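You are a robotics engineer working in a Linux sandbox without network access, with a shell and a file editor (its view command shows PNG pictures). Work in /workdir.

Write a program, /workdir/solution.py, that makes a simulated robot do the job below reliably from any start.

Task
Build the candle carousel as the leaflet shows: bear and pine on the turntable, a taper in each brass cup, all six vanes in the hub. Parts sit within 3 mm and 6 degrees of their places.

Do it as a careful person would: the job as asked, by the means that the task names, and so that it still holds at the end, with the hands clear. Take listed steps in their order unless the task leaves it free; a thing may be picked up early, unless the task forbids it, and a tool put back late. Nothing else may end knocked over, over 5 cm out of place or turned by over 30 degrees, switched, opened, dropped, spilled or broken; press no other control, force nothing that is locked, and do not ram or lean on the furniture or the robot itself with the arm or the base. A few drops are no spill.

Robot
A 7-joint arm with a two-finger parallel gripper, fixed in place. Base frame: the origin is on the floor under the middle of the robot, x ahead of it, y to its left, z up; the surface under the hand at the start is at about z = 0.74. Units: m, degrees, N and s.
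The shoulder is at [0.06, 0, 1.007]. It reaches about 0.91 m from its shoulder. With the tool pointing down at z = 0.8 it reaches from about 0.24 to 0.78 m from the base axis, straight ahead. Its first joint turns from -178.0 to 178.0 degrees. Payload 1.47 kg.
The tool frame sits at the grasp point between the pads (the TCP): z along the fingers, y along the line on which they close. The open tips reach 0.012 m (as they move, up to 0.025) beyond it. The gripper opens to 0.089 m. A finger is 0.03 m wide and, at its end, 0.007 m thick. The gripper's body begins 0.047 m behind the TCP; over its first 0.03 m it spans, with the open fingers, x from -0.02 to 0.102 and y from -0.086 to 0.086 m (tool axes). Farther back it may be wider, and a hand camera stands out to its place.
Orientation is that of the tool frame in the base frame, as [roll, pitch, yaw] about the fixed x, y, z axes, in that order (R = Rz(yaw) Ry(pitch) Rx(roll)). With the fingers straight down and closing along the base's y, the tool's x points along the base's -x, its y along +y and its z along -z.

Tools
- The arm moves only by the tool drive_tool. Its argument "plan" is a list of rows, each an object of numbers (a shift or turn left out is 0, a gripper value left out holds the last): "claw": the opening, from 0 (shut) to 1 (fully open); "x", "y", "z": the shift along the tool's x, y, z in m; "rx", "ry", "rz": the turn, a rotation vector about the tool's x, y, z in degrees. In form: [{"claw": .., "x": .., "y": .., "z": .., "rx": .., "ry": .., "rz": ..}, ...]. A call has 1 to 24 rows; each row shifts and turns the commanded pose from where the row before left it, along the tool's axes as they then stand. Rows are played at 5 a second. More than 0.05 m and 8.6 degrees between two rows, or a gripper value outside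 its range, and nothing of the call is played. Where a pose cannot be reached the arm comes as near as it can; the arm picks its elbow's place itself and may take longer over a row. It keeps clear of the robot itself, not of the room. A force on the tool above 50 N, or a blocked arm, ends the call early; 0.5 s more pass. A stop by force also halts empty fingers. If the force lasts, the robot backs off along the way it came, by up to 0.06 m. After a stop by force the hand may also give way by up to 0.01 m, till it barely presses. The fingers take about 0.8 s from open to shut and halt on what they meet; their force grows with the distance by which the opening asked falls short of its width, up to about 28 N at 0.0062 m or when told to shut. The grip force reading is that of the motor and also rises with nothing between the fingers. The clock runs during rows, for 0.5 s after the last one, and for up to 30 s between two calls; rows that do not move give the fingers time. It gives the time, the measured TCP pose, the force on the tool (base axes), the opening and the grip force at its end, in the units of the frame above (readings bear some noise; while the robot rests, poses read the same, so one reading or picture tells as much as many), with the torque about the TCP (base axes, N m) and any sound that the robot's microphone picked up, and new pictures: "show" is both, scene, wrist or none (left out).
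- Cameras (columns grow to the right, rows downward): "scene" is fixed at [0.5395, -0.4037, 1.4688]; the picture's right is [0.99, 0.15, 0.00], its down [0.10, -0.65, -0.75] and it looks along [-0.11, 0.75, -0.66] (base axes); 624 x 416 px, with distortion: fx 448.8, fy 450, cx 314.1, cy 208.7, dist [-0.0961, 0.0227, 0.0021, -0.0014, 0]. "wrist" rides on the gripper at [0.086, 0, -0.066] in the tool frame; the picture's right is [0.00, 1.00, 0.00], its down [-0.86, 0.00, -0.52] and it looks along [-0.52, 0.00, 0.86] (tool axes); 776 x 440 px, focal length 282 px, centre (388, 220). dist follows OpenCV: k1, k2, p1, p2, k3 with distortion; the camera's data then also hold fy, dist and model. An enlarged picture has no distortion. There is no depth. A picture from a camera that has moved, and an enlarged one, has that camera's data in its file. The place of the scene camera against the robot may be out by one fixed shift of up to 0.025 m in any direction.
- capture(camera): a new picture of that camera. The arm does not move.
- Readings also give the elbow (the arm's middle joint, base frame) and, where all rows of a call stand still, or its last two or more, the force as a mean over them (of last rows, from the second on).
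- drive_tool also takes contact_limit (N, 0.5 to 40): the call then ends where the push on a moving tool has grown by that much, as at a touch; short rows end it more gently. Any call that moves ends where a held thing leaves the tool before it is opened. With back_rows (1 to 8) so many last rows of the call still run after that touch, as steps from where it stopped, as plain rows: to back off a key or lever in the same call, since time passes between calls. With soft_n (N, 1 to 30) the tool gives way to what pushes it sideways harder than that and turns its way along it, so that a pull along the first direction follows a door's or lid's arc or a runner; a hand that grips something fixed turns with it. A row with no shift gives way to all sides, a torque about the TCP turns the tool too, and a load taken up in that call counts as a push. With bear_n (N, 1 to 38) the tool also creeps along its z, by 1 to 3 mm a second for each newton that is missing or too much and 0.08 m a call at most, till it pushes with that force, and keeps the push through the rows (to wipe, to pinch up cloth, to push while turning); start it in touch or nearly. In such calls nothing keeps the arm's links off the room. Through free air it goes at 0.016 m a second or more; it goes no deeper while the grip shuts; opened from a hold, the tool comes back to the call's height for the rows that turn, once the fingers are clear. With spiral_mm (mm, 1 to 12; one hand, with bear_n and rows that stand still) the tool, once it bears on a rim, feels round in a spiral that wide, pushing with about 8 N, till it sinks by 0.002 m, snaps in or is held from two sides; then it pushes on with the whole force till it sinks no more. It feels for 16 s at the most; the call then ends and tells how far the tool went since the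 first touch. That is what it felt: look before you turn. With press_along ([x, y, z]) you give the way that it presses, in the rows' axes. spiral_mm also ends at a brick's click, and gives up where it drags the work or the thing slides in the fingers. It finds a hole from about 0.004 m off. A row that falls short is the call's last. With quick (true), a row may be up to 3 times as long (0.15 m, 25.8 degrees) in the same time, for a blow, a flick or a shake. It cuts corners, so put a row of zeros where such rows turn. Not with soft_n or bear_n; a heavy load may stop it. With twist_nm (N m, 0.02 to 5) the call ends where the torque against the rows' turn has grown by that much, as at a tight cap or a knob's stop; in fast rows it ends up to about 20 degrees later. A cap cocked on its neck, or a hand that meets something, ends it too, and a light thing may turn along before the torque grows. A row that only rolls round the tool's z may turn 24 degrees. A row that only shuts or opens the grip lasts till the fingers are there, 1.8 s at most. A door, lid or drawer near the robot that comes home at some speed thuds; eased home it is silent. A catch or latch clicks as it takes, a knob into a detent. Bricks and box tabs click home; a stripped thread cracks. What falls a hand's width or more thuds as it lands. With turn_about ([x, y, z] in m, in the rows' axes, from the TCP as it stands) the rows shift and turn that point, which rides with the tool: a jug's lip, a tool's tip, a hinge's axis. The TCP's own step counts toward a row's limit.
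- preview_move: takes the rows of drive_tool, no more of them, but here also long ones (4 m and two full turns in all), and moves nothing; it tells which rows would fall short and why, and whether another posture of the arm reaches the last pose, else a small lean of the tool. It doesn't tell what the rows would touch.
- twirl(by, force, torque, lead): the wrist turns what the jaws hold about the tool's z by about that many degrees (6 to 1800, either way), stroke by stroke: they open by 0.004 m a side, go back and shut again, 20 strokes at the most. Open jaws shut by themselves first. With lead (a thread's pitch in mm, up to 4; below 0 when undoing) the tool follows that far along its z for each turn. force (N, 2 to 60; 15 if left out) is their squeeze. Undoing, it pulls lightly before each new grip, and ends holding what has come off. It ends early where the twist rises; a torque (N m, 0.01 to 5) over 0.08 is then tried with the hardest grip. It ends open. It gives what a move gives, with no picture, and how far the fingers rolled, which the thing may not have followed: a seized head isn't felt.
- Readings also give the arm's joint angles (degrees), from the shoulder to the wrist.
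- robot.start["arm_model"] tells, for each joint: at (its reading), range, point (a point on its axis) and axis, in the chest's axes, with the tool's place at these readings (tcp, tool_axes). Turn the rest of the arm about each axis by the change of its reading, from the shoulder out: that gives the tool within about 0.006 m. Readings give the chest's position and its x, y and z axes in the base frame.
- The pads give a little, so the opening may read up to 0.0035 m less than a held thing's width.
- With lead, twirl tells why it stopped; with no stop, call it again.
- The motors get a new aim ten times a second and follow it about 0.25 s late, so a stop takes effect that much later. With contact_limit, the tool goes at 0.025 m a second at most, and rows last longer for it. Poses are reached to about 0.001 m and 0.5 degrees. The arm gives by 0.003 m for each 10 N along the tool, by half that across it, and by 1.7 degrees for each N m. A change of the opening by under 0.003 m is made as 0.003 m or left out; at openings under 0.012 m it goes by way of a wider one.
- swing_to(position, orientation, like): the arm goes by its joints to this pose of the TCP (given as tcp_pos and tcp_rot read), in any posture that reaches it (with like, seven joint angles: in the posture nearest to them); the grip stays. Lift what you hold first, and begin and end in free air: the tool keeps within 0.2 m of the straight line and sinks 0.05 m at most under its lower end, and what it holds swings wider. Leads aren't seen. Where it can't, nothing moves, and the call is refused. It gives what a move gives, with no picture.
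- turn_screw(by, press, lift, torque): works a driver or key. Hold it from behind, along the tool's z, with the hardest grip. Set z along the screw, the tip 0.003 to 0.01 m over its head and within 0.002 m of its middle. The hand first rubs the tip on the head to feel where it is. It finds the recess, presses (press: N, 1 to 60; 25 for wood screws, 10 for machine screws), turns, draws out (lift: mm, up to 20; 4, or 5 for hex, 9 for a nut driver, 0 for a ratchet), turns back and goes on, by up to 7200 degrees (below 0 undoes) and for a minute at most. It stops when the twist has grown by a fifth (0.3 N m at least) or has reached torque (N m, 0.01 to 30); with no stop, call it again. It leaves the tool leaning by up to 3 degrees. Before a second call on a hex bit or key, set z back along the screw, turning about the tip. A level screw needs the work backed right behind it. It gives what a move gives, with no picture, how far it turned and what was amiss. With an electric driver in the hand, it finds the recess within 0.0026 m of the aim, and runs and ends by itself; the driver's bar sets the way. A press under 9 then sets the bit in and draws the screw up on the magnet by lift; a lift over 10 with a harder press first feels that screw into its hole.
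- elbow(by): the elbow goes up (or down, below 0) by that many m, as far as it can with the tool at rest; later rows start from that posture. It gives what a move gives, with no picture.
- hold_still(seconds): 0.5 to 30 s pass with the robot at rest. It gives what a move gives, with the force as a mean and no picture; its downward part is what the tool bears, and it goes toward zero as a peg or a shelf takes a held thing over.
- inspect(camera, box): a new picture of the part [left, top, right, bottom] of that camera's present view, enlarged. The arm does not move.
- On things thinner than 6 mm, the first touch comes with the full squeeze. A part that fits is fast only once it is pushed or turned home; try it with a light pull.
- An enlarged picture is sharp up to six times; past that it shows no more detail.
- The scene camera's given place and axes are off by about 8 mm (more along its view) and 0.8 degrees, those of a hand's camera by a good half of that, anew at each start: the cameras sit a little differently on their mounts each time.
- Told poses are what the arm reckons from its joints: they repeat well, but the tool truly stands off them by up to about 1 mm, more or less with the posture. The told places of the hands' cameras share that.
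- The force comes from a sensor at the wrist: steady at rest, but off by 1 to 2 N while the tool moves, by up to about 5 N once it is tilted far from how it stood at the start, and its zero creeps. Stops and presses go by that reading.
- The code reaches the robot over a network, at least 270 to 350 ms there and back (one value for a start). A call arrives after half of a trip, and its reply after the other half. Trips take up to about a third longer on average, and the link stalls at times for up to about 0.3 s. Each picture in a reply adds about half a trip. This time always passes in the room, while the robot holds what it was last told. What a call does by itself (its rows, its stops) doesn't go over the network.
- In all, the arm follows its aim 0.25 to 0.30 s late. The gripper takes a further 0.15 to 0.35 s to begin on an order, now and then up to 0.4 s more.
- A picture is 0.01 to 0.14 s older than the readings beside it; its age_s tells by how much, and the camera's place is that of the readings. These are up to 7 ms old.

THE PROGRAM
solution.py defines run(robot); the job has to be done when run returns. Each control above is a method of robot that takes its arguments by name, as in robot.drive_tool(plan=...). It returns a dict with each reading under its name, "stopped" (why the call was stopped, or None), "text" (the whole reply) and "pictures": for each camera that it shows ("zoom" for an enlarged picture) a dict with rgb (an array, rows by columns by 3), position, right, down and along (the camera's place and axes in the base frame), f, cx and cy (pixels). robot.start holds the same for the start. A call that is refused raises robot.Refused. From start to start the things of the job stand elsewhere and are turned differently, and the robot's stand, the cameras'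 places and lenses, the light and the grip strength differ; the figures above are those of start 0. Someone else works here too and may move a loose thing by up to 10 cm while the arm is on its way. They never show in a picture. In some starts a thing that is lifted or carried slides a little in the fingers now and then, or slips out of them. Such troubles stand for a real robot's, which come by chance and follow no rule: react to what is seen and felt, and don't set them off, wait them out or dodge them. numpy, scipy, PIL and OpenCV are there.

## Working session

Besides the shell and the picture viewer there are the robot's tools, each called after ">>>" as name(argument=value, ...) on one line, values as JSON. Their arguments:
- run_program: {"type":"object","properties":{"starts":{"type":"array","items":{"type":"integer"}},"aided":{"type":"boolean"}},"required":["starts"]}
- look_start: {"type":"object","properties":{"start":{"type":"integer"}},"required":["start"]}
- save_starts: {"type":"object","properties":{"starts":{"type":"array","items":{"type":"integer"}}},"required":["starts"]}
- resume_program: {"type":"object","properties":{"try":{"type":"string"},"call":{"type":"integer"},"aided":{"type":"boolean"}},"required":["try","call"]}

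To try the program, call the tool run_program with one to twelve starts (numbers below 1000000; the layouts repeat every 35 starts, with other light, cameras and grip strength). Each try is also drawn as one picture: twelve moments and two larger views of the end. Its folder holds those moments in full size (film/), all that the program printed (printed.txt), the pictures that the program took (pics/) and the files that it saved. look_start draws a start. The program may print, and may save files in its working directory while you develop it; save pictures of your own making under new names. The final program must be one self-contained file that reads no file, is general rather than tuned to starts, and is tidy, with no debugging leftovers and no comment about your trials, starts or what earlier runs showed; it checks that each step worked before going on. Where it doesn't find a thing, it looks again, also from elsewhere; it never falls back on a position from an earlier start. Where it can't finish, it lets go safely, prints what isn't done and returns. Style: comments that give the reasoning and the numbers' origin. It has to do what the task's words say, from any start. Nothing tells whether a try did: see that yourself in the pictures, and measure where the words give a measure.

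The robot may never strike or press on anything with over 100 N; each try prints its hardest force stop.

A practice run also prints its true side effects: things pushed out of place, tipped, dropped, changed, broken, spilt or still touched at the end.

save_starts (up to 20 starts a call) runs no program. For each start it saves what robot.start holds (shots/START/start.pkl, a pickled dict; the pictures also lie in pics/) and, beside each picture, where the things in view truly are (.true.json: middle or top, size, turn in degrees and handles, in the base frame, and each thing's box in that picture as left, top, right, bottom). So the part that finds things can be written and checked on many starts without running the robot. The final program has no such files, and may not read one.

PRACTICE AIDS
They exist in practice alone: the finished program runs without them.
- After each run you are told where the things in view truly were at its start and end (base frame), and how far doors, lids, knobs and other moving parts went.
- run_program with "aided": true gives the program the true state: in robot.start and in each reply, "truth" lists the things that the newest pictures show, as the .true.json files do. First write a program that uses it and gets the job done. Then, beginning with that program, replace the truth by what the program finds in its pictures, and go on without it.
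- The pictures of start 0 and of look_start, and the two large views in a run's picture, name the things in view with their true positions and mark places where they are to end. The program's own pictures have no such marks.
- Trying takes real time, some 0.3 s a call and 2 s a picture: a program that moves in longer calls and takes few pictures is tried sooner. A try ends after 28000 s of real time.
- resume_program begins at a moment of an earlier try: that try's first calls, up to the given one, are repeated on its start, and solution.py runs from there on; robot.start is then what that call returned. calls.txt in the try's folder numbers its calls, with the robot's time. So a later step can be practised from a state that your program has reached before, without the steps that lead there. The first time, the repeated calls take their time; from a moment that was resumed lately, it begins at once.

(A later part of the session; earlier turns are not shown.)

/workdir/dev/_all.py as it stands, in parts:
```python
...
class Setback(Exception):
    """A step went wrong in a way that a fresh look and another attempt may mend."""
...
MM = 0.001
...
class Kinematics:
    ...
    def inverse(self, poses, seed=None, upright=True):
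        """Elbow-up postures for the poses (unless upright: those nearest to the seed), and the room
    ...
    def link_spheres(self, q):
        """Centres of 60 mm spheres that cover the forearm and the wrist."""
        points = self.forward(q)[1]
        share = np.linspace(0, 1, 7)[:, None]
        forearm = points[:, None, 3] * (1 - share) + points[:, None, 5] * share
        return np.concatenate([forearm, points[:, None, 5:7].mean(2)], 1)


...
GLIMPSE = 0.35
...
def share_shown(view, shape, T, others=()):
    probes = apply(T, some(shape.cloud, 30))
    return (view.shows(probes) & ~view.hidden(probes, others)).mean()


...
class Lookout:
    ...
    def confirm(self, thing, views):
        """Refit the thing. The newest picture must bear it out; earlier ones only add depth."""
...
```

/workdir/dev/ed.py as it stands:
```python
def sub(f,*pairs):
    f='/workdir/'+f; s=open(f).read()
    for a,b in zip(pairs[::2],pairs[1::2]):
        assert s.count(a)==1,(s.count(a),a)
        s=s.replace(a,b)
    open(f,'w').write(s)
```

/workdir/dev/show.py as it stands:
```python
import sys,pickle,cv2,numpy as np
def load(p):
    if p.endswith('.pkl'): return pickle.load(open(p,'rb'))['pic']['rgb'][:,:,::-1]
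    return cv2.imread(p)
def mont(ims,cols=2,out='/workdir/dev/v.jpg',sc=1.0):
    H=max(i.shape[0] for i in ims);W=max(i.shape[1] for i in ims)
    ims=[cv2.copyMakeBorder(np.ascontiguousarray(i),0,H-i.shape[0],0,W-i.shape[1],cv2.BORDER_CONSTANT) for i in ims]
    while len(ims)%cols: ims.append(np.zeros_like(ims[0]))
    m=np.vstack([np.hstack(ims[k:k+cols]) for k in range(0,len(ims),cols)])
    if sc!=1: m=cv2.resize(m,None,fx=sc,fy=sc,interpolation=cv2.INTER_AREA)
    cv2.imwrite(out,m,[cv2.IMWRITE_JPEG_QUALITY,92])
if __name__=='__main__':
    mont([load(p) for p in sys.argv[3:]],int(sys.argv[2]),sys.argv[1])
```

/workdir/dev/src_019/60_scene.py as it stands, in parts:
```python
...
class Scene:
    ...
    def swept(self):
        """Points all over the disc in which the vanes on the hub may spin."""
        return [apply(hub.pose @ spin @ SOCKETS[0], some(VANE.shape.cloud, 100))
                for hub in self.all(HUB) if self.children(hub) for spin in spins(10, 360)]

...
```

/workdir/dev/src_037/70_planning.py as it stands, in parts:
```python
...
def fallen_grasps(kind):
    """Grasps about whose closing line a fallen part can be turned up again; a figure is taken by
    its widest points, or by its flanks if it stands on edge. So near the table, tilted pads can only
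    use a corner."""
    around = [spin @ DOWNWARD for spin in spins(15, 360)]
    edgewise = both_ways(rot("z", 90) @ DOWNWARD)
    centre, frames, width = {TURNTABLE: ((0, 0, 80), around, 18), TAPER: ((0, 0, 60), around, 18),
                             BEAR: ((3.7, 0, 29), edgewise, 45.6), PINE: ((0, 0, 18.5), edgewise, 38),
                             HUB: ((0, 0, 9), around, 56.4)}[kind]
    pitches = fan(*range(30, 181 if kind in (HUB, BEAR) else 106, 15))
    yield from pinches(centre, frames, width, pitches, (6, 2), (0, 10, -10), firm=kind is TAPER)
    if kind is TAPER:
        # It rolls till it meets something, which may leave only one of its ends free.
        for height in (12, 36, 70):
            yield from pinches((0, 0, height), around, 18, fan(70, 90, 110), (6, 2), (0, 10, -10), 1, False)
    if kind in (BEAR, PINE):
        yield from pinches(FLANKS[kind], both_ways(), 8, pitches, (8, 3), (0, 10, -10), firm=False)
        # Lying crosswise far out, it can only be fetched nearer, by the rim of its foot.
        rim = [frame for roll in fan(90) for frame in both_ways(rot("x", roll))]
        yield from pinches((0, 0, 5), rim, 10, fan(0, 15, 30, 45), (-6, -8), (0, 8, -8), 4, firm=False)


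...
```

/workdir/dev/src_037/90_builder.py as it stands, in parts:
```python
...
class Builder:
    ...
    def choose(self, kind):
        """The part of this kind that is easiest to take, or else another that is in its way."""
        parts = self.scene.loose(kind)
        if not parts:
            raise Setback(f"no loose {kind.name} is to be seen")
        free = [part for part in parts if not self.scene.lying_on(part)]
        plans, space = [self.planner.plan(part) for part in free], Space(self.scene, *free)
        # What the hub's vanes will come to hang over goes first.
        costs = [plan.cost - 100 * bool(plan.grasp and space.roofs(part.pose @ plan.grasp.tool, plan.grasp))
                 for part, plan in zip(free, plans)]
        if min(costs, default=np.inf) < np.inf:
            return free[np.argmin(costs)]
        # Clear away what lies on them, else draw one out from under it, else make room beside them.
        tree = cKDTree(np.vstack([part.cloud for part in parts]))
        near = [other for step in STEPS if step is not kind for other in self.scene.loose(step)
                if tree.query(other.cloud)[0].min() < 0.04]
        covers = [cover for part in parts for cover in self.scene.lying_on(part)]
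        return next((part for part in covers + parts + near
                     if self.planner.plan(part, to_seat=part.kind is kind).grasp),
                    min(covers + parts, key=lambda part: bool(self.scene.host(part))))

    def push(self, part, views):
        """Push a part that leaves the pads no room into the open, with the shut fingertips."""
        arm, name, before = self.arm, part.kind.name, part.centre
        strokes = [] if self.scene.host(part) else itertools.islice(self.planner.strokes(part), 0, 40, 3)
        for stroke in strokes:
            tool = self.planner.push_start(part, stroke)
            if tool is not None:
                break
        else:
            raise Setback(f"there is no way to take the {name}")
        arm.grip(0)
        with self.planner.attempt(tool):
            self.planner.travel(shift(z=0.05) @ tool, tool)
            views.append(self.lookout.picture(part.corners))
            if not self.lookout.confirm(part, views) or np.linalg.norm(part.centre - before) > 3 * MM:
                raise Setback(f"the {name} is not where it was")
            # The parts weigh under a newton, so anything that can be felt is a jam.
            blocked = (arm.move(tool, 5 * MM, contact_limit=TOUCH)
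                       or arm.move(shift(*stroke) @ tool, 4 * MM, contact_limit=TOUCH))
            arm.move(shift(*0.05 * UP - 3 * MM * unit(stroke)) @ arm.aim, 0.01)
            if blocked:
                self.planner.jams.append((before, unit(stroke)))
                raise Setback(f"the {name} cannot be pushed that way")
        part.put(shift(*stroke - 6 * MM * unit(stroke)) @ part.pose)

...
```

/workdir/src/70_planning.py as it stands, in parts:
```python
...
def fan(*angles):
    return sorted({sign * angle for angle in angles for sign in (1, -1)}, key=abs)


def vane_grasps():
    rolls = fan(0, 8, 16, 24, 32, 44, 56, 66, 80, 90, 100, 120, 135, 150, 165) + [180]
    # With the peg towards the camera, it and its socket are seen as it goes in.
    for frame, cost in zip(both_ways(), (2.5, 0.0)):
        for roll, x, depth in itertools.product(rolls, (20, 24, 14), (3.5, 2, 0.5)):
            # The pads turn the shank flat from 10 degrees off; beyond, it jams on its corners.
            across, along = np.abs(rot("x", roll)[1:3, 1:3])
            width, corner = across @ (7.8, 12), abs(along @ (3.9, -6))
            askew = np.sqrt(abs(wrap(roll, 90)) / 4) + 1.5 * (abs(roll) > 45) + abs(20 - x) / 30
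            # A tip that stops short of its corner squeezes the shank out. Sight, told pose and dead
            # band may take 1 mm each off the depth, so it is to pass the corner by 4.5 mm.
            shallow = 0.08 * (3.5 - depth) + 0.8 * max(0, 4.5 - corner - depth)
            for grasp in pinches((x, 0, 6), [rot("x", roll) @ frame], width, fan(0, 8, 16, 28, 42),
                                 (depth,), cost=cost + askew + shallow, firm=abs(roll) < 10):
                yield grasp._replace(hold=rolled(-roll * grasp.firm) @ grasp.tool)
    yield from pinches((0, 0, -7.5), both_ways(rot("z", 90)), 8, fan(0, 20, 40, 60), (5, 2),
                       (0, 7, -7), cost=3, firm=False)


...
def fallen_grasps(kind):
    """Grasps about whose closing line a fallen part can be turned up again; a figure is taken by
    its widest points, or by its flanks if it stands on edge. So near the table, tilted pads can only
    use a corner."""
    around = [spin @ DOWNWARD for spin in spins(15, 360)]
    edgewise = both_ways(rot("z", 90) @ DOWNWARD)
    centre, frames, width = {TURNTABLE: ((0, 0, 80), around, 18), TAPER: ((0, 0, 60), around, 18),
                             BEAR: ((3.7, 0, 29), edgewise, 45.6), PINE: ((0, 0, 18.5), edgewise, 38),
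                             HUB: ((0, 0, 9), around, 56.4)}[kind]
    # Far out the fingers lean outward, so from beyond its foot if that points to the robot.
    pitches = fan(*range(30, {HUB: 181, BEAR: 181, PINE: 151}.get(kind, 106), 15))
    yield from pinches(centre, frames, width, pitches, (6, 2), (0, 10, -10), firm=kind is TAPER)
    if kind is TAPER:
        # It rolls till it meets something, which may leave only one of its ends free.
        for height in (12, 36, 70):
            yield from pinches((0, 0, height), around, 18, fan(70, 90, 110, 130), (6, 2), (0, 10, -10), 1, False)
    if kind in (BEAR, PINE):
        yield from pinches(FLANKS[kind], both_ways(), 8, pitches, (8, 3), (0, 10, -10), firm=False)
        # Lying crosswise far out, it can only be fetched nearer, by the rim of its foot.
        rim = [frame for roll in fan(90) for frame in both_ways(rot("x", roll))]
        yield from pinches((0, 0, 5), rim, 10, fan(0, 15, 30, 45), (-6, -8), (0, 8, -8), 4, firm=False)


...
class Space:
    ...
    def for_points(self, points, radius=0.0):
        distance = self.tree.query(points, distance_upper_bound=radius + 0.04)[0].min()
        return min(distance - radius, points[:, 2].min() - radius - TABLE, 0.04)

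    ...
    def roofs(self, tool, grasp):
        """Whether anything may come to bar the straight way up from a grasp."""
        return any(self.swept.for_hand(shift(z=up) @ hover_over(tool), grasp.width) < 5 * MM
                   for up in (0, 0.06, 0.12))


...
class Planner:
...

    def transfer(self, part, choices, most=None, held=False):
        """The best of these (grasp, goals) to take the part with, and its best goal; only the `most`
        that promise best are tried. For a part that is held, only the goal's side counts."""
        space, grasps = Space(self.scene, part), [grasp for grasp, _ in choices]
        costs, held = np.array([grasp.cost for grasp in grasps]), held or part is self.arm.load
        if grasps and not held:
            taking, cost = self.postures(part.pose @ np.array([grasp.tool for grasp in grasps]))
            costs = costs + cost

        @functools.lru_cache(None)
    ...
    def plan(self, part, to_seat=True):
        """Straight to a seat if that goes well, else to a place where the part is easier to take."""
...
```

```bash
cd /workdir && cat src/80_lookout.py; nproc; uptime
```

```text
# ---------------------------------------------------------------------------
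# Looking about with the hand camera
# ---------------------------------------------------------------------------

# The survey goes out and back, high enough to pass over the leaflet. For each sweep: the
# camera's distance from the shoulder, the tilt of the fingers, and the azimuths.
SURVEY_HEIGHT = 1.19
SWEEPS = ((0.57, 15, (100, 60, 25, -10, -50)), (0.72, 35, (-35, 0, 30, 60, 95)))
# Spreads of a held part's pose about the fingertips: level, across the pads and down. The pads centre
# it, its weight may draw it down or turn it a little, and only a knock shifts it far.
IN_HAND, KNOCKED = (1, 0.3, 2, 3, 4, 1), (6, 1, 6, 5, 15, 5)


class Lookout:
    def __init__(self, robot, planner):
        self.robot, self.planner, self.arm, self.scene = robot, planner, planner.arm, planner.scene
        self.lens, self.surveys, self.gauge_views = Lens(), 0, []
        self.first = View(robot.start["pictures"]["wrist"], self.arm.opening, self.lens)
        self.expected_hold = None
        self.flat_base = None  # the base's pose when the camera was measured against it

    def picture(self, points=None):
        """A picture of the whole view, or enlarged about the points (sharp up to six times)."""
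        size = self.first.size
        low, high = 0 * size, size
        if points is not None:
            pixels = self.first.project(apply(self.first.tool @ inv(self.arm.pose), points))[0]
            low, high = np.clip([pixels.min(0), pixels.max(0)], 0, size)
        half = size / 2 * np.clip(1.2 * ((high - low) / size).max(), 1 / 6, 1)
        middle = np.clip((low + high) / 2, half, size - half)
        box = np.r_[middle - half, middle + half].round().astype(int).tolist()
        reply = self.robot.inspect(camera="wrist", box=box)
        view = View(reply["pictures"]["zoom"], self.arm.opening, self.lens)
        self.arm.correct(view.tool)
        if self.arm.load:
            view.own.append(self.arm.load.body)
        return view

    def close_ups(self, things, count, distance, earlier=(), watch=False, turned=False):
        """Add pictures of the things from new sides; with watch, a whole view goes with each."""
        views, points = list(earlier), np.vstack([thing.cloud for thing in things])
        for _ in range(count):
            self.planner.travel(self.planner.view_point(points, things, distance, views, turned))
            if watch:
                views.append(self.picture())
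                self.watch(views[-1])
            views.append(self.picture(points))
        return views

    def watch(self, view):
        """Make sure that nothing in a whole view has been moved. An alarm that a survey has since
        shown to be false is not raised again."""
        for thing in self.scene.things:
            if (thing.parent is None and not self.scene.in_doubt(thing.kind, thing.pose)
                    and self.scene.left_its_place(thing, view)
                    and (thing.kind is LEAFLET or self.scene.refit(thing, [view]).support < FOUND)):
                self.scene.doubted.append((thing.kind, thing.pose))
                raise Setback(f"a {thing.kind.name} is no longer where it was")

    def overview(self):
        """Pictures of the whole table, each time from other places, and the carousel in them."""
        views, space = [], Space(self.scene).swept
        for reach, tilt, azimuths in SWEEPS:
            for azimuth in np.add(azimuths, (0, -12, 8)[self.surveys % 3]):
                tool = pointing_down(0, tilt)
                tool = (shift(*self.planner.chain.shoulder[:2], SURVEY_HEIGHT) @ rot("z", azimuth)
                        @ shift(*((reach, 0, 0) - (tool @ MOUNT)[:3, 3])) @ tool)
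                joints, room = self.planner.chain.inverse(tool)
                if room[0] > 1 and self.planner.room_at(space, joints)[0] > 0.035:
                    self.planner.travel(tool)
                    views.append(self.picture())
        self.surveys += 1
        if not views:
            raise OutOfSight("there is no place to look from")
        if not self.gauge_views:
            self.lens.learn_hue(views)
            self.scene.outline = whole_table(views).table_outline()
            # Till the camera has been measured against it, what was taken for the base is in doubt.
            self.scene.things = [thing for thing in self.scene.things if thing.kind is not BASE]
        if not self.scene.find_base(views):
            raise Setback("the base is not to be seen")
        if self.gauge_views:
            self.audit()
        else:
            self.calibrate(views)
        return views

    def calibrate(self, distant):
        """Find the camera's true seat from the base, which is large and of known size."""
        base = self.scene.one(BASE)
        if not self.scene.all(LEAFLET):
            self.scene.search(LEAFLET, whole_table(distant), USUAL)
        # What else stands on the table is not known yet, so the hand keeps above the turntable's top.
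        self.scene.strangers = sheet(base.centre, 0.3, TABLE + 0.13)
        near = self.close_ups([base], 4, 0.28, turned=True)
        for _ in range(2):
            base.put(calibrate(self.lens, BASE.shape, base.pose, near + distant))
            found = self.scene.best_fit(BASE, base.pose, near, [])
            base.put(found.pose)
        if found.support < 0.5:
            self.lens.correction = np.eye(4)
            raise Setback("the pictures of the base do not agree")
        self.gauge_views, self.flat_base = near, base.pose

    def calibrate_near(self):
        """From afar, a shift of the camera looks like a turn; close looks tell them apart."""
        base, rough = self.scene.one(BASE), self.lens.correction
        # The fingertips keep above the pin's top, wherever the base may be pushed meanwhile.
        self.scene.strangers = np.r_[self.scene.strangers, sheet(base.centre, 0.11, TABLE + 0.045)]
        near, others = self.close_ups([base], 3, 0.13, turned=True), self.scene.bodies(base)
        T = fit(BASE.shape, base.pose, near, others=others).pose
        # The earlier pictures only count if the base has not been moved since.
        views = near + self.gauge_views * bool(gap(base.pose, T)[0] < 1.5 * MM)
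        T = calibrate(self.lens, BASE.shape, T, views, others, NEARBY)
        if min(fit(BASE.shape, T, [view], reaches=(), others=others).support for view in near) < FOUND - 0.1:
            self.lens.correction, self.gauge_views = rough, []
            raise Setback("the base did not stand still while the camera was measured against it")
        base.put(T)

    def survey(self):
        """Find everything anew; what does not show from above is searched for from close by."""
        scene, first, top = self.scene, not self.gauge_views, whole_table(self.overview())
        scene.take_stock(top)
        scene.find_strangers(top)
        if first:
            self.calibrate_near()
            scene.find_strangers(top)
        efforts = (USUAL, ON_WOOD, FALLEN) + (() if first else (ASKEW,))
        for points, things in scene.hiding_places(self.arm.slips):
            if not scene.missing():
                break
            views, around = [], np.vstack([points + step for step in level(circle(0.05, 4), 0)])
            with contextlib.suppress(OutOfSight):
                for _ in range(3):
                    self.planner.travel(self.planner.view_point(points, things, 0.28, views))
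                    views.append(self.picture(around))
                scene.search_all(TopView(views, points.mean(0), 0.2), efforts)
                scene.find_strangers(top)

    def study(self, thing):
        """Measure a thing and its neighbours from close by; gives the pictures."""
        scene, views = self.scene, self.close_ups([thing], 2, 0.19, watch=not thing.parent)
        if thing.parent:
            scene.refit(thing.parent, views)
        found = scene.refit(thing, views)
        if found.support < SURE:
            views = self.close_ups([thing], 1, 0.19, views)
            found = scene.refit(thing, views)
        if thing.parent:
            if scene.in_its_seat(thing, found, views, 0.45):
                return views
            scene.loosen(thing)
        if found.support < SURE:
            found = scene.reconsider(thing, found, TopView(views, thing.centre, 0.13))
        if thing not in scene.things:
            scene.doubted.append((thing.kind, thing.pose))
            raise Setback(f"the {thing.kind.name} is not where it was")
        thing.turn_least(scene.right_way_round(thing.kind, found, views, scene.bodies(thing)).pose)
        for other in scene.things:
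            if (other is not thing and not other.parent and other.kind is not LEAFLET
                    and np.linalg.norm(other.centre - thing.centre) < other.kind.shape.radius + 0.08):
                scene.refit(other, views)
        scene.adopt()
        return views

    def confirm(self, thing, views):
        """Refit the thing. The newest picture must bear it out; earlier ones only add depth."""
        self.scene.refit(thing, views)
        newest = fit(thing.kind.shape, thing.pose, views[-1:], UNMOVED, NEARBY[2:], self.scene.bodies(thing))
        if thing.kind in PLAY and thing.parent and newest.seen < GLIMPSE:
            # The hand hides it; it stands as it did if the base and all that rides on it do.
            riders = self.scene.children(thing)
            return (self.confirm(self.scene.one(BASE), views)
                    and all(self.scene.looks_right(rider, views) > 0.4 for rider in riders))
        if newest.support < FOUND and len(views) > 1:
            del views[:-1]
            newest = self.scene.refit(thing, views)
        return newest.support > FOUND

    def check_hold(self, view):
        """Measure how the part sits in the fingers."""
        part, tool, others = self.arm.load, self.arm.pose, self.scene.bodies()
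        shape, expected = part.kind.shape, tool @ self.expected_hold
        tips = tool @ shift(z=fingertip(self.arm.opening) - 5 * MM)
        plumb = tips @ rot("y", np.degrees(np.arctan2(-tool[2, 0], -tool[2, 2])))
        del view.own[1:]
        # A vane's shank may have stayed on its corners, or have come flat since.
        fits = [fit(shape, expected @ rolled(roll), [view], IN_HAND, FROM_AFAR[1:], others, plumb)
                for roll in (fan(0, 8) if part.kind is VANE else [0])]
        found = max(fits, key=lambda other: merit(other) + 0.04 * (other is fits[0]))
        if found.seen < 0.08:
            found = Fit(expected, 1.0, 0.0)  # too little shows to know better
        # A slide down is mostly along the line of sight, where a fit needs a start near the truth.
        # It has to fit clearly better, and not by hiding edges behind the fingers.
        slid = fit(shape, shift(z=-4 * MM) @ expected, [view], IN_HAND, FROM_AFAR[1:], others, plumb)
        if slid.support * min(slid.seen, found.seen) > (max(found.support, FOUND) + 0.1) * found.seen:
            found, self.expected_hold = slid, inv(tool) @ slid.pose
        if found.support < FOUND:
            # It may have pivoted between the pads; 2 degrees move the turntable's disc by 5 mm.
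            pivoted = (tips @ rot("y", angle) @ inv(tips) @ expected for angle in fan(0, 4, 8, 12, 18, 24))
            knocked = max((fit(shape, T, [view], KNOCKED, FROM_AFAR, others, plumb) for T in pivoted),
                          key=merit)
            # With more freedom a fit always gains a little, so it has to gain clearly.
            if knocked.support > found.support + 0.2:
                found, self.expected_hold = knocked, inv(tool) @ knocked.pose
        if found.support < FOUND / 2:
            self.arm.wait()
            raise Setback(f"the {part.kind.name} does not sit in the fingers as it should")
        part.put(found.pose)
        view.own.append(part.body)

    def came_along(self, thing, view, motion):
        """Whether the picture shows the thing moved by the hand's motion rather than left behind."""
        left, moved = (merit(fit(thing.kind.shape, T, [view], IN_SEAT, FROM_AFAR[1:]))
                       for T in (thing.pose, motion @ thing.pose))
        return moved > max(left + 0.15, FOUND)

    def find_carousel(self, carrier):
        """Find the carousel again from above it, with a part in the hand. If the hand hides the carrier
        of that part's seat, it is measured from the side."""
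        base, view = self.scene.one(BASE), self.picture()
        self.check_hold(view)
        if self.scene.refit(base, [view]).support < 0.5:
            self.scene.find_base([view])
            if self.scene.refit(base, [view]).support < 0.5:
                self.overview()
                return
        seen = {thing: self.scene.refit(thing, [view]).seen
                for thing in self.scene.family(base) if thing.kind in PLAY}
        if seen.get(carrier, 1) < GLIMPSE:
            views = self.close_ups([carrier], 2, 0.2)
            for thing in (base, *seen):
                self.scene.refit(thing, views)

    def audit(self):
        """Look at the carousel from three sides; a part that is not in its seat is loose again."""
        base, *parts = self.scene.family(self.scene.one(BASE))
        views = self.close_ups([base, *parts], 3, 0.33)
        if self.scene.refit(base, views).support < FOUND:
            raise Setback("the base is not where it was")
        for part in parts:
            if part.parent and not self.scene.in_its_seat(part, self.scene.refit(part, views), views, 0.7):
                self.study(part)


def sheet(centre, half, height):
    """Points all over a level square, for the hand to keep above."""
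    return level(centre[:2] + np.mgrid[-half:half:0.02, -half:half:0.02].reshape(2, -1).T, height)
2
 14:26:58 up 1 day,  9:26,  0 users,  load average: 0.14, 0.27, 0.55
```

```bash
cd /workdir && grep -n "share_shown\|^GLIMPSE\|GLIMPSE =" src/*.py && grep -n "def share_shown" -A14 src/*.py && grep -n "def disc" -A14 src/60_scene.py && grep -n "def link_spheres" -A12 src/40_arm.py && cat dev/ed.py && cat dev/u12.py
```

```text
src/60_scene.py:11:GLIMPSE = 0.35
src/60_scene.py:88:def share_shown(view, shape, T, others=()):
src/60_scene.py:97:        return share_shown(view, shape, T) ** 2 * view.f / distance
src/60_scene.py:125:        return sum(share_shown(view, marks, rival.pose, hiding)
src/60_scene.py:88:def share_shown(view, shape, T, others=()):
src/60_scene.py-89-    probes = apply(T, some(shape.cloud, 30))
src/60_scene.py-90-    return (view.shows(probes) & ~view.hidden(probes, others)).mean()
src/60_scene.py-91-
src/60_scene.py-92-
src/60_scene.py-93-def telling_views(views, shape, T, most=5):
src/60_scene.py-94-    """The views that show the most of the shape, and show it largest."""
src/60_scene.py-95-    def worth(view):
src/60_scene.py-96-        distance = np.linalg.norm(view.camera[:3, 3] - apply(T, shape.centre))
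src/60_scene.py-97-        return share_shown(view, shape, T) ** 2 * view.f / distance
src/60_scene.py-98-    return sorted(views, key=worth, reverse=True)[:most]
src/60_scene.py-99-
src/60_scene.py-100-
src/60_scene.py-101-def colour_share(views, shape, T, others):
src/60_scene.py-102-    """The share of a shape's visible points that have its colours; a half if none shows."""
209:    def disc(self):
210-        """Points all over the disc in which vanes on the hub may spin."""
211-        return [apply(hub.pose @ spin @ SOCKETS[0], some(VANE.shape.cloud, 100))
212-                for hub in self.all(HUB) if hub.parent for spin in spins(10, 360)]
213-
214-    def lying_on(self, thing):
215-        """The other loose parts that lie over this one."""
216-        cloud, covers = thing.cloud, []
217-        tree = cKDTree(cloud[:, :2])
218-        for other in self.things:
219-            if other is not thing and other.parent is None and other.kind in STEPS:
220-                distance, index = tree.query(other.cloud[:, :2])
221-                over = distance < 2 * MM
222-                if over.any() and np.median(other.cloud[over, 2] - cloud[index[over], 2]) > 0:
223-                    covers.append(other)
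131:    def link_spheres(self, q):
132-        """Centres of 60 mm spheres that cover the forearm and the wrist."""
133-        points = self.forward(q)[1]
134-        share = np.linspace(0, 1, 7)[:, None]
135-        forearm = points[:, None, 3] * (1 - share) + points[:, None, 5] * share
136-        return np.concatenate([forearm, points[:, None, 5:7].mean(2)], 1)
137-
138-
139-def between(A, B, step=0.04):
140-    """Poses along the straight line from A (left out) to B, within a row's limits."""
141-    distance, angle = gap(A, B)
142-    count = int(max(1, np.ceil(distance / step), np.ceil(angle / 8)))
143-    change = np.r_[B[:3, 3] - A[:3, 3], turn_vector(B[:3, :3] @ A[:3, :3].T)]
def sub(f,*pairs):
    f='/workdir/'+f; s=open(f).read()
    for a,b in zip(pairs[::2],pairs[1::2]):
        assert s.count(a)==1,(s.count(a),a)
        s=s.replace(a,b)
    open(f,'w').write(s)
from u7 import *
def ps(T): return f"{(T[:3,3]*1e3).round(1).tolist()} {Rotation.from_matrix(T[:3,:3]).as_euler('xyz',degrees=True).round(1).tolist()}"
B=builder_at(sys.argv[1],int(sys.argv[2])); P=B.planner; S=B.scene
v=max(S.loose(VANE),key=lambda p:P.bearing(p.centre)[1]); print(ps(v.pose),'leaflet',[ps(l.pose) for l in S.all(LEAFLET)],len(S.strangers),np.unique((S.strangers[:,:2]*20).round(),axis=0)*50)
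G=over_table(grasps_of(VANE,lean(v.pose)>45),v.pose); sp=Space(S,v)
tools=v.pose@np.array([g.tool for g,_ in G]); J,C=P.postures(tools)
for (g,t),T,j,c in zip(G,tools,J,C):
    if c<np.inf: print(desc(g),round(c,1),round(t,1),round(P.station_cost(sp,T,j,g,lift_height(v)),1),sp.roofs(T,g))
for (g,t),T,j,c in zip(G,tools,J,C):
    if c<np.inf and g.tool[0,0]<0:
        Lk=P.chain.link_spheres(j[None])[0]; d,i=sp.tree.query(Lk); k=d.argmin()
        print(desc(g),'hand',round(sp.for_grasp(T,g,lift_height(v),0)*1e3,1),'links',round(sp.for_points(Lk,.06)*1e3,1),'swept',round(sp.swept.for_points(Lk,.06)*1e3,1),(Lk[k]*1e3).round(),(sp.cloud[i[k]]*1e3).round())
```

```bash
cd /workdir && dev/py - <<'EOF'
from ed import sub
sub('src/70_planning.py',
'fan(70, 90, 110, 130), (6, 2), (0, 10, -10), 1, False)', 'fan(70, 90, 110), (6, 2), (0, 10, -10), 1, False)',
'+ 0.8 * max(0, 4.5 - corner - depth)', '+ 1.5 * max(0, 4.5 - corner - depth)',
'''    def transfer(self, part, choices, most=None, held=False):
''', '''    def gets_covered(self, space, part, grasp):
        """Whether the hub's vanes will come to hang in the way of this grasp, or within 20 mm of the
        forearm."""
        tool = part.pose @ grasp.tool
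        links = self.chain.link_spheres(self.chain.inverse(tool)[0])[0]
        return (space.roofs(tool, grasp)
                or space.swept.for_points(links, 0.06) < min(0.02, space.for_points(links, 0.06)))

    def transfer(self, part, choices, most=None, held=False):
''')
sub('src/90_builder.py',
'''bool(plan.grasp and space.roofs(part.pose @ plan.grasp.tool, plan.grasp))''',
'''bool(plan.grasp and self.planner.gets_covered(space, part, plan.grasp))''',
'''            if not self.lookout.confirm(part, views) or np.linalg.norm(part.centre - before) > 3 * MM:
                raise Setback(f"the {name} is not where it was")
            # The parts weigh''',
'''            # Where the shut fingers hide it, the looks just before have to do.
            if share_shown(views[-1], *part.body) > GLIMPSE and not (
                    self.lookout.confirm(part, views) and np.linalg.norm(part.centre - before) < 3 * MM):
                raise Setback(f"the {name} is not where it was")
            # The parts weigh''')
EOF
awk 'length>110 {print FILENAME": "FNR}' src/*.py; diff -r src dev/src_037; cat dev/build.sh; sed -n 1,200p dev/sim.py | head -150
```

```text
diff -r src/70_planning.py dev/src_037/70_planning.py
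56c56
<             shallow = 0.08 * (3.5 - depth) + 1.5 * max(0, 4.5 - corner - depth)
---
>             shallow = 0.08 * (3.5 - depth) + 0.8 * max(0, 4.5 - corner - depth)
99,100c99
<     # Far out the fingers lean outward, so from beyond its foot if that points to the robot.
<     pitches = fan(*range(30, {HUB: 181, BEAR: 181, PINE: 151}.get(kind, 106), 15))
---
>     pitches = fan(*range(30, 181 if kind in (HUB, BEAR) else 106, 15))
302,309d300
< 
<     def gets_covered(self, space, part, grasp):
<         """Whether the hub's vanes will come to hang in the way of this grasp, or within 20 mm of the
<         forearm."""
<         tool = part.pose @ grasp.tool
<         links = self.chain.link_spheres(self.chain.inverse(tool)[0])[0]
<         return (space.roofs(tool, grasp)
<                 or space.swept.for_points(links, 0.06) < min(0.02, space.for_points(links, 0.06)))
diff -r src/90_builder.py dev/src_037/90_builder.py
147c147
<         costs = [plan.cost - 100 * bool(plan.grasp and self.planner.gets_covered(space, part, plan.grasp))
---
>         costs = [plan.cost - 100 * bool(plan.grasp and space.roofs(part.pose @ plan.grasp.tool, plan.grasp))
174,176c174
<             # Where the shut fingers hide it, the looks just before have to do.
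<             if share_shown(views[-1], *part.body) > GLIMPSE and not (
<                     self.lookout.confirm(part, views) and np.linalg.norm(part.centre - before) < 3 * MM):
---
>             if not self.lookout.confirm(part, views) or np.linalg.norm(part.centre - before) > 3 * MM:
#!/bin/sh
# dev/build.sh [extra files...]  -> solution.py (no argument: final)
cd /workdir; cat src/*.py "$@" > solution.py; python3 -m py_compile solution.py && wc -l solution.py
# offline kinematic simulator with truth-fed vision: sim.py [-v] [-t trouble] layouts...
from lib import *
import traceback, builtins, warnings; warnings.simplefilter('ignore')
K={k.name:k for k in KINDS}; KIND_OF={id(k.shape):k for k in KINDS}
SCENES=pickle.load(open('/workdir/dev/scenes.pkl','rb')); VERBOSE='-v' in sys.argv
def ps(T): return f"{(T[:3,3]*1e3).round(0).tolist()} {eul(T).round(0).tolist()}"
def say(*a):
    if VERBOSE: builtins.print(*a,flush=True)
class World:
    class Refused(Exception): pass
    def __init__(w,n,trouble):
        w.rng=np.random.default_rng(n); w.trouble=trouble; w.n=n; w.events=[]; w.calls=0; w.relays=0; w.pics=0; w.moves=0; w.slips=0; w.setbacks=0
        w.start=pickle.load(open(f'/workdir/shots/{n%35}/start.pkl','rb')); w.chain=Kinematics(w.start); w.range=np.radians(w.start['arm_model']['range'])
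        w.S=Scene(); w.S.things=[Thing(K[k],T) for k,T in SCENES[n%35][0]]; w.S.outline=SCENES[n%35][1]
        for k in (HOLDER,BLOCK,LEAFLET): k.count=len(w.S.all(k))
        w.q=np.radians(w.start['joint angles']); w.cmd=w.pose; w.width=.089; w.load=None; w.space=None; w.qmin=0
        w.start['pictures']['wrist']=w.inspect(box=[0,0,776,440])['pictures']['zoom']
    @property
    def pose(w): return w.chain.forward(w.q[None])[0][0]
    def event(w,s):
        if not w.events or w.events[-1].split('@')[0]!=s: w.events.append(f'{s}@{w.calls}'); say('  !!',s,w.calls); len(w.events)==1 and w.dump()
    def dump(w):
        def flat(S,load): return [(t.kind.name,t.pose,t.parent is not None and t is not load) for t in S.things+[load]*bool(load)]
        pickle.dump(dict(true=flat(w.S,w.load),known=flat(w.B.scene,w.B.arm.load),q=w.q,width=w.width,load=bool(w.load),outline=w.S.outline),open(f'/workdir/dev/dump{w.n}.pkl','wb'))
        if '-x' in sys.argv: raise KeyboardInterrupt
    def reply(w,stopped=None):
        T=w.pose; w.calls+=1
        if w.calls>2500: raise KeyboardInterrupt
        return {'tcp_pos':T[:3,3],'tcp_rot':eul(T),'joint angles':np.degrees(w.q),'width':w.width,'stopped':stopped}
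    def ik(w,T,q):
        q=q.copy()
        for i in range(40):
            F,p,a=w.chain.forward(q[None]); m=np.r_[T[:3,3]-F[0,:3,3],.2*turn_vector(T[:3,:3]@F[0,:3,:3].T)]
            if np.linalg.norm(m)<1e-5: break
            J=np.c_[np.cross(a[0],F[0,:3,3]-p[0]),.2*a[0]].T; d=J.T@np.linalg.solve(J@J.T+1e-5*np.eye(6),m)
            q=np.clip(q+d/max(1,abs(d).max()/.3),*w.range.T)
        return q
    def check(w,qs,how):
        w.space=w.space or Space(w.S); sp=w.space; w.qmin=min(w.qmin,np.degrees(qs[:,1].min()))
        for T,links in zip(w.chain.forward(qs)[0],w.chain.link_spheres(qs)):
            P=apply(inv(T),sp.cloud[sp.tree.query_ball_point(apply(T,(0,0,-.08)),.22)]); B=hand_boxes(w.width)
            if len(P) and box_clearance(B,P).min()<-.5*MM:
                p=apply(T,P[box_clearance(B,P).argmin()]); w.event(f'HAND {how} '+min(w.S.things,key=lambda t:np.linalg.norm(t.cloud-p,axis=1).min()).kind.name)
            if apply(T,box_corners(B))[...,2].min()<TABLE-MM: w.event('HAND table')
            if sp.for_points(links,.05)<0: w.event('LINK '+how)
            if w.load and how=='swing' and sp.for_points(apply(T@w.load.local,w.load.kind.shape.cloud))<MM: w.event('LOAD swing')
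    def free(w,t,T):
        fam=w.S.family(t); P=apply(T@inv(t.pose),np.vstack([x.cloud for x in fam]))
        return beyond(w.S.outline,P).max()<0 and Space(w.S,*fam).tree.query(P)[0].min()>.004 and .3<np.hypot(*T[:2,3])<.85
    def meddle(w):
        r=w.rng
        if w.moves<2 and r.random()<.008*w.trouble:
            t=r.choice([t for t in w.S.things if not t.parent and t.kind not in (HOLDER,BLOCK,LEAFLET) and t.pose[2,3]<TABLE+.016 and not (t.kind is TAPER and not t.standing)])
            for i in range(30):
                T=shift(*r.uniform(-.07,.07,2))@shift(*t.centre)@rot('z',r.uniform(-20,20))@shift(*-t.centre)@t.pose
                if w.free(t,T) and np.linalg.norm(t.centre-w.pose[:3,3])>.2: t.put(T); w.moves+=1; w.space=None; say('  moved',t.kind.name); break
        if w.load and w.slips<2 and r.random()<.03*w.trouble:
            t=w.load; t.attach(None); w.S.things.append(t); w.load=w.space=None; w.width=0; w.slips+=1; say('  slipped',t.kind.name)
            for i in range(999):
                T=shift(*t.centre[:2]+r.normal(0,.03+i*.002,2),TABLE)@rot('z',r.uniform(0,360))@t.kind.rests[r.integers(len(t.kind.rests))]
                if w.free(t,T): t.put(T); break
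            return 'left the tool'
    def swing_to(w,position,orientation,like):
        T=pose(Rotation.from_euler('xyz',orientation,degrees=True).as_matrix(),position); q=w.ik(T,np.radians(like))
        qs=np.linspace(w.q,q,3+int((abs(q-w.q)*SWEEP).max()/.02)); tr=w.chain.forward(qs)[0][:,:3,3]
        if tr[:,2].min()<tr[[0,-1],2].min()-.04 or np.linalg.norm(tr-np.linspace(tr[0],tr[-1],len(tr)),axis=1).max()>.17: w.event('WILD')
        w.check(qs,'swing'); w.q=q; w.cmd=T
        return w.reply(w.meddle())
    def hold_still(w,seconds): return w.reply()
    def drive_tool(w,plan,**k):
        assert 1<=len(plan)<=24
        if 'claw' in plan[0]: w.claw(plan[0]['claw']*.089); return w.reply()
        qs=[]
        for r in plan:
            s=np.array([r[k] for k in ('x','y','z','rx','ry','rz')]); assert np.linalg.norm(s[:3])<=.05 and np.linalg.norm(s[3:])<=8.6
            w.cmd=w.cmd@pose(turn(np.radians(s[3:])),s[:3]); q=w.ik(w.cmd,w.q)
            if abs(q-w.q).max()>.6: w.event('JUMP')
            w.q=q; qs.append(q)
        w.check(np.array(qs),'rows')
        if gap(w.cmd,w.pose)[0]>.002: w.event('SHORT')
        return w.reply()
    def claw(w,width):
        T=w.pose; w.space=None
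        if w.load and width>w.width:
            t=w.load; t.attach(None); w.S.things.append(t); w.load=None
            for parent,seat in w.S.open_seats(t.kind):
                if t.misfit(parent.pose@seat)[0]<4*MM and t.misfit(parent.pose@seat)[1]<12:
                    P=parent.pose@seat; t.put(P@(rot('y',3.5) if t.kind is VANE else rot('z',heading(inv(P)@t.pose)))); t.attach(parent,seat)
                    if t.kind is VANE:
                        spin=w.rng.normal(0,2)+w.rng.uniform(-40,40)*(w.rng.random()<.1*w.trouble)
                        parent.local=parent.seat@rot('z',heading(parent.local)+spin*(w.rng.random()<.5))@tipping([v.seat for v in w.S.children(parent)])
                    break
            else:
                say('   put down',ps(t.pose),[np.round(t.misfit(a.pose@b),4) for a,b in w.S.open_seats(t.kind)][:1]); w.relays+=1; rest=max(t.kind.rests,key=lambda R:R[2,:3]@t.pose[2,:3]); rest=rot('z',heading(t.pose@inv(rest))+w.rng.normal(0,3))@rest
                t.put(shift(*(t.centre-apply(rest,t.kind.shape.centre))[:2],TABLE)@rest)
        elif width<w.width and not w.load:
            for t in w.S.things:
                P=apply(inv(T),t.cloud); tip=fingertip(w.width); P=P[(abs(P[:,0])<.015)&(P[:,2]<tip-.0003)&(P[:,2]>tip-.04)&(abs(P[:,1])<w.width/2)]
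                if len(P) and np.ptp(P[:,1])>width:
                    if t.parent or t.kind not in STEPS: w.event('GRIPPED '+t.kind.name)
                    hold=inv(t.pose)@T; width=np.ptp(P[:,1])
                    if t.kind is VANE and abs(hold[0,1])<.5:
                        roll=wrap(np.degrees(np.arctan2(hold[2,1],hold[1,1])),180)
                        if abs(roll)<10 and w.rng.random()<.7: hold=rolled(-roll)@hold; width=8.05*MM
                        elif abs(roll)<10: width=(8.05+abs(roll)*.05)*MM
                    w.S.things.remove(t); t.parent,t.local,w.load=w,inv(hold),t; break
        w.width=width
    def inspect(w,camera='wrist',box=None):
        w.calls+=1; w.pics+=1; C=w.pose@MOUNT; k=776/(box[2]-box[0]); assert box[0]>=0 and box[1]>=0 and box[2]<=776 and box[3]<=440
        return {'pictures':{'zoom':dict(rgb=np.zeros((440,776,3),np.uint8),f=282*k,cx=(388-box[0])*k,cy=(220-box[1])*k,right=C[:3,0],down=C[:3,1],along=C[:3,2],position=C[:3,3])}}
    def truths(w,kind): return w.S.all(kind)+([w.load] if w.load and w.load.kind is kind else [])
def twin(kind,T):
    best=None
    for t in W.truths(kind):
        x=Thing(kind,T); x.turn_least(t.pose); d=np.linalg.norm(apply(x.pose,kind.shape.corners)-apply(T,kind.shape.corners),axis=1).mean()
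        if best is None or d<best[0]: best=d,x.pose
    return best
def fit(shape,prior,views,sigma=STANDING,reaches=FROM_AFAR,others=(),pivot=None):
    d,T=twin(KIND_OF[id(shape)],prior); seen=0
    for v in views:
        e=Edges.__new__(Edges); e.view=v; e.sample(shape,prior,others,100); seen+=e.share*(len(e.points)>=3)
    if not seen: return Fit(prior,0.,0.)
    if d>2*max(reaches,default=1)*MM: return Fit(prior,.2,seen)
    return Fit(nudge(T,np.r_[W.rng.normal(0,.2*MM,3),np.radians(W.rng.normal(0,np.minimum(.2,.2*np.array(sigma[3:]))))]),.78,seen)
def best_heading(kind,found,views,others,sigma): return found if found.support>SURE else max(found,Scene().best_fit(kind,found.pose,views,others,sigma),key=merit)
def colour_share(views,shape,T,others):
    P=apply(T,some(shape.core,80)); return .1+.8*np.any([shape.clearance(apply(inv(t.pose),P))<3*MM for t in W.truths(KIND_OF[id(shape)])],0).mean()
class TopView:
    def __init__(s,views,centre,half): s.views,s.centre,s.half=views,np.array(centre[:2]),half
    def explain(s,b,dark_too=False): pass
    def table_outline(s): return W.S.outline
    def strangers(s,o,h): return np.zeros((0,3))
    def search(s,kind,*a,**k): return [(1,t.pose) for t in W.S.all(kind) if abs(t.centre[:2]-s.centre).max()<s.half]
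def calibrate(lens,shape,T,*a): return T
Lens.learn_hue=lambda s,v:None
View.beside_fingers=lambda s,p:np.zeros(len(p),bool)
Scene.left_its_place=lambda s,t,v:twin(t.kind,t.pose)[0]>.015 and share_shown(v,*t.body)>.5
def trace(cls,name,after):
    f=getattr(cls,name)
    def g(self,*a,**k): t0=time.process_time(); r=f(self,*a,**k); after(self,r,time.process_time()-t0,*a,**k); return r
    setattr(cls,name,g)
trace(Planner,'plan',lambda s,P,dt,part,*a,**k:say(f"   plan{'*'*(part is s.arm.load)} {part.kind.name} {ps(part.pose)} cost {P.cost:.1f} {dt:.0f}s",*(() if P.grasp is None else (ps(P.grasp.tool),'seat' if P.goal.home else 'TABLE'))))
trace(Lookout,'check_hold',lambda s,r,dt,v:W.load and twin(W.load.kind,s.arm.load.pose)[0]>1.5*MM and say('   hold off',twin(W.load.kind,s.arm.load.pose)[0],ps(s.arm.load.pose),ps(W.load.pose)))
trace(Arm,'settle',lambda s,r,dt,g:say('   settle',(s.pose-g)[:3,3]*1e3,(s.load.pose-W.load.pose)[:3,3]*1e3,ps(W.B.scene.one(TURNTABLE).pose) if W.B.scene.one(TURNTABLE) else '',ps(s.load.pose)))
trace(Builder,'advance',lambda s,r,dt,k:say(k.name,'built' if r else 'NOT built',W.calls))
def print(s):
    say(s,W.calls)
    if s.startswith('Setback'): W.setbacks+=1; any(x in s for x in ('slipped','where it was')) or W.event(s[9:-1])
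    else: W.said=s
import lib
```

```bash
cd /workdir && head -12 dev/lib.py && (OMP_NUM_THREADS=1 timeout 560 dev/py sim.py -v 10 > /tmp/sim10.txt 2>&1 & OMP_NUM_THREADS=1 timeout 560 dev/py sim.py -t 1 5 13 > /tmp/simb.txt 2>&1; wait); grep -v "settle" /tmp/sim10.txt | grep -n "vane" | cut -c1-170 | head -70; tail -3 /tmp/sim10.txt; cat /tmp/simb.txt
```

```text
import glob,os
_src=''.join(open(f).read() for f in sorted(glob.glob('/workdir/src/*.py')))
open('/workdir/dev/_all.py','w').write(_src)
exec(compile(_src,'/workdir/dev/_all.py','exec'))
import pickle,time,sys,json
sys.path.insert(0,'/workdir/dev')
from show import mont
np.set_printoptions(precision=1,suppress=True,linewidth=170)
def overlay(v,bodies,im=None,others=()):
    im=v.rgb[:,:,::-1].copy() if im is None else im
    for sh,T in bodies:
        e=Edges(sh,T,v,0.001,others)
37:   plan vane [262.0, 458.0, 764.0] [0.0, 5.0, 143.0] cost 1.4 10s [20.0, 0.0, 28.0] [-180.0, -16.0, -180.0] seat
38:   plan vane [223.0, 406.0, 765.0] [0.0, 5.0, 143.0] cost 1.3 2s [20.0, 0.0, 28.0] [-180.0, -16.0, -180.0] seat
39:   plan vane [451.0, 554.0, 754.0] [-34.0, 8.0, -18.0] cost 13.7 5s [17.0, -11.0, 24.0] [148.0, 7.0, 176.0] TABLE
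40:   plan vane [781.0, 385.0, 753.0] [-34.0, 9.0, -55.0] cost 18.8 3s [17.0, -19.0, 15.0] [114.0, 3.0, 173.0] TABLE
41:   plan vane [534.0, 109.0, 754.0] [-35.0, 10.0, 11.0] cost 2.0 4s [20.0, -3.0, 30.0] [172.0, 0.0, -180.0] seat
42:   plan vane [620.0, 383.0, 754.0] [-31.0, 10.0, 128.0] cost 9.7 12s [8.0, -3.0, 24.0] [169.0, 41.0, 173.0] seat
43:   plan vane [535.0, 109.0, 754.0] [-35.0, 9.0, 11.0] cost 2.0 4s [20.0, -3.0, 30.0] [172.0, 0.0, -180.0] seat
44:   plan* vane [534.0, 109.0, 806.0] [-26.0, 9.0, 11.0] cost 0.0 0s [20.0, 0.0, 30.0] [-180.0, -1.0, -180.0] seat
45:vane built 341
46:   plan vane [262.0, 458.0, 764.0] [0.0, 5.0, 143.0] cost 1.3 1s [20.0, 0.0, 28.0] [-180.0, -16.0, -180.0] seat
47:   plan vane [223.0, 406.0, 765.0] [0.0, 5.0, 143.0] cost 1.3 1s [20.0, 0.0, 28.0] [-180.0, -16.0, -180.0] seat
48:   plan vane [451.0, 554.0, 754.0] [-34.0, 8.0, -18.0] cost 13.3 5s [17.0, -11.0, 24.0] [148.0, 7.0, 176.0] TABLE
49:   plan vane [781.0, 385.0, 753.0] [-34.0, 9.0, -55.0] cost 18.6 3s [17.0, -19.0, 15.0] [114.0, 3.0, 173.0] TABLE
50:   plan vane [620.0, 383.0, 754.0] [-31.0, 10.0, 128.0] cost 9.8 9s [8.0, -3.0, 24.0] [169.0, 41.0, 173.0] seat
51:   plan vane [620.0, 383.0, 754.0] [-31.0, 9.0, 128.0] cost 9.4 9s [8.0, -3.0, 24.0] [169.0, 41.0, 173.0] seat
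52:   plan* vane [619.0, 383.0, 807.0] [-23.0, 9.0, 128.0] cost 2.5 0s [8.0, -0.0, 24.0] [180.0, 42.0, 180.0] seat
53:vane built 374
54:   plan vane [262.0, 458.0, 764.0] [0.0, 5.0, 143.0] cost 2.2 0s [25.0, 0.0, 26.0] [-180.0, -28.0, -180.0] seat
55:   plan vane [223.0, 406.0, 765.0] [0.0, 5.0, 143.0] cost 1.3 1s [20.0, 0.0, 28.0] [-180.0, -16.0, -180.0] seat
56:   plan vane [451.0, 554.0, 754.0] [-34.0, 8.0, -18.0] cost 13.3 4s [17.0, -11.0, 24.0] [148.0, 7.0, 176.0] TABLE
57:   plan vane [781.0, 385.0, 753.0] [-34.0, 9.0, -55.0] cost 18.6 3s [17.0, -19.0, 15.0] [114.0, 3.0, 173.0] TABLE
58:   plan vane [781.0, 385.0, 753.0] [-34.0, 9.0, -54.0] cost 18.7 3s [17.0, -19.0, 15.0] [114.0, 3.0, 173.0] TABLE
59:   plan* vane [781.0, 385.0, 806.0] [-33.0, 9.0, -55.0] cost 11.5 2s [17.0, -20.0, 14.0] [114.0, 3.0, 173.0] TABLE
61:  !! HAND rows vane 396
62:vane NOT built 397
63:   plan vane [262.0, 458.0, 764.0] [0.0, 5.0, 143.0] cost 2.2 0s [25.0, 0.0, 26.0] [-180.0, -28.0, -180.0] seat
64:   plan vane [223.0, 406.0, 765.0] [0.0, 5.0, 143.0] cost 1.3 1s [20.0, 0.0, 28.0] [-180.0, -16.0, -180.0] seat
65:   plan vane [451.0, 554.0, 754.0] [-34.0, 8.0, -18.0] cost 13.7 5s [17.0, -11.0, 24.0] [148.0, 7.0, 176.0] TABLE
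66:   plan vane [646.0, 144.0, 753.0] [-32.0, 9.0, -123.0] cost 1.7 1s [14.0, 0.0, 30.0] [-180.0, 0.0, -180.0] seat
67:   plan vane [223.0, 406.0, 765.0] [0.0, 5.0, 143.0] cost 1.3 1s [20.0, 0.0, 28.0] [-180.0, -16.0, -180.0] seat
68:   plan* vane [224.0, 406.0, 818.0] [1.0, 1.0, 144.0] cost 0.0 0s [21.0, 0.0, 28.0] [-180.0, -16.0, -180.0] seat
69:vane built 431
70:   plan vane [262.0, 458.0, 764.0] [0.0, 5.0, 143.0] cost 2.4 1s [25.0, 0.0, 26.0] [-180.0, -28.0, -180.0] seat
71:   plan vane [451.0, 554.0, 754.0] [-34.0, 8.0, -18.0] cost 14.0 5s [17.0, -11.0, 24.0] [148.0, 7.0, 176.0] TABLE
72:   plan vane [646.0, 144.0, 753.0] [-32.0, 9.0, -123.0] cost 2.0 2s [20.0, 0.0, 30.0] [-180.0, 0.0, -180.0] seat
73:   plan vane [642.0, 147.0, 752.0] [-32.0, 9.0, -117.0] cost 2.0 2s [20.0, -3.0, 30.0] [172.0, 0.0, -180.0] seat
74:   plan* vane [642.0, 146.0, 805.0] [-24.0, 8.0, -116.0] cost 0.0 0s [20.0, -0.0, 30.0] [-180.0, -0.0, 180.0] seat
75:vane built 460
76:   plan vane [262.0, 458.0, 764.0] [0.0, 5.0, 143.0] cost 2.4 0s [25.0, 0.0, 26.0] [-180.0, -28.0, -180.0] seat
77:   plan vane [451.0, 554.0, 754.0] [-34.0, 8.0, -18.0] cost 13.6 5s [17.0, -11.0, 24.0] [148.0, 7.0, 176.0] TABLE
78:   plan vane [262.0, 458.0, 765.0] [0.0, 5.0, 143.0] cost 2.4 0s [25.0, 0.0, 26.0] [-180.0, -28.0, -180.0] seat
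79:   plan* vane [263.0, 458.0, 818.0] [0.0, 1.0, 143.0] cost 0.2 0s [25.0, 0.0, 26.0] [180.0, -27.0, -180.0] seat
80:vane built 492
81:   plan vane [451.0, 554.0, 754.0] [-34.0, 8.0, -18.0] cost 13.5 5s [17.0, -11.0, 24.0] [148.0, 7.0, 176.0] TABLE
82:   plan vane [451.0, 555.0, 753.0] [-34.0, 9.0, -17.0] cost 13.5 5s [17.0, -11.0, 24.0] [148.0, 7.0, 176.0] TABLE
83:   plan* vane [450.0, 555.0, 807.0] [-34.0, 9.0, -17.0] cost 10.5 1s [17.0, -11.0, 24.0] [148.0, 7.0, 175.0] TABLE
85:vane NOT built 519
86:   plan vane [114.0, 536.0, 753.0] [-32.0, 9.0, 58.0] cost 1.9 2s [20.0, -3.0, 30.0] [172.0, 0.0, -180.0] seat
87:   plan vane [111.0, 538.0, 753.0] [-32.0, 9.0, 53.0] cost 1.9 2s [20.0, -3.0, 30.0] [172.0, 0.0, -180.0] seat
88:   plan* vane [110.0, 539.0, 805.0] [-24.0, 8.0, 53.0] cost 0.0 0s [21.0, -0.0, 30.0] [-180.0, -0.0, 180.0] seat
89:vane built 545
91:10 OK calls553 pics183 relays3 mv0 sl0 sb0 q2:-26 196s HAND rows vane@396
vane built 545
The carousel is built. 553
10 OK calls553 pics183 relays3 mv0 sl0 sb0 q2:-26 196s HAND rows vane@396
5 OK calls797 pics248 relays7 mv2 sl2 sb2 q2:-22 338s
13 OK calls703 pics242 relays2 mv2 sl2 sb3 q2:-31 195s HAND rows vane@470 GRIPPED vane@489 HAND rows vane@693
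```

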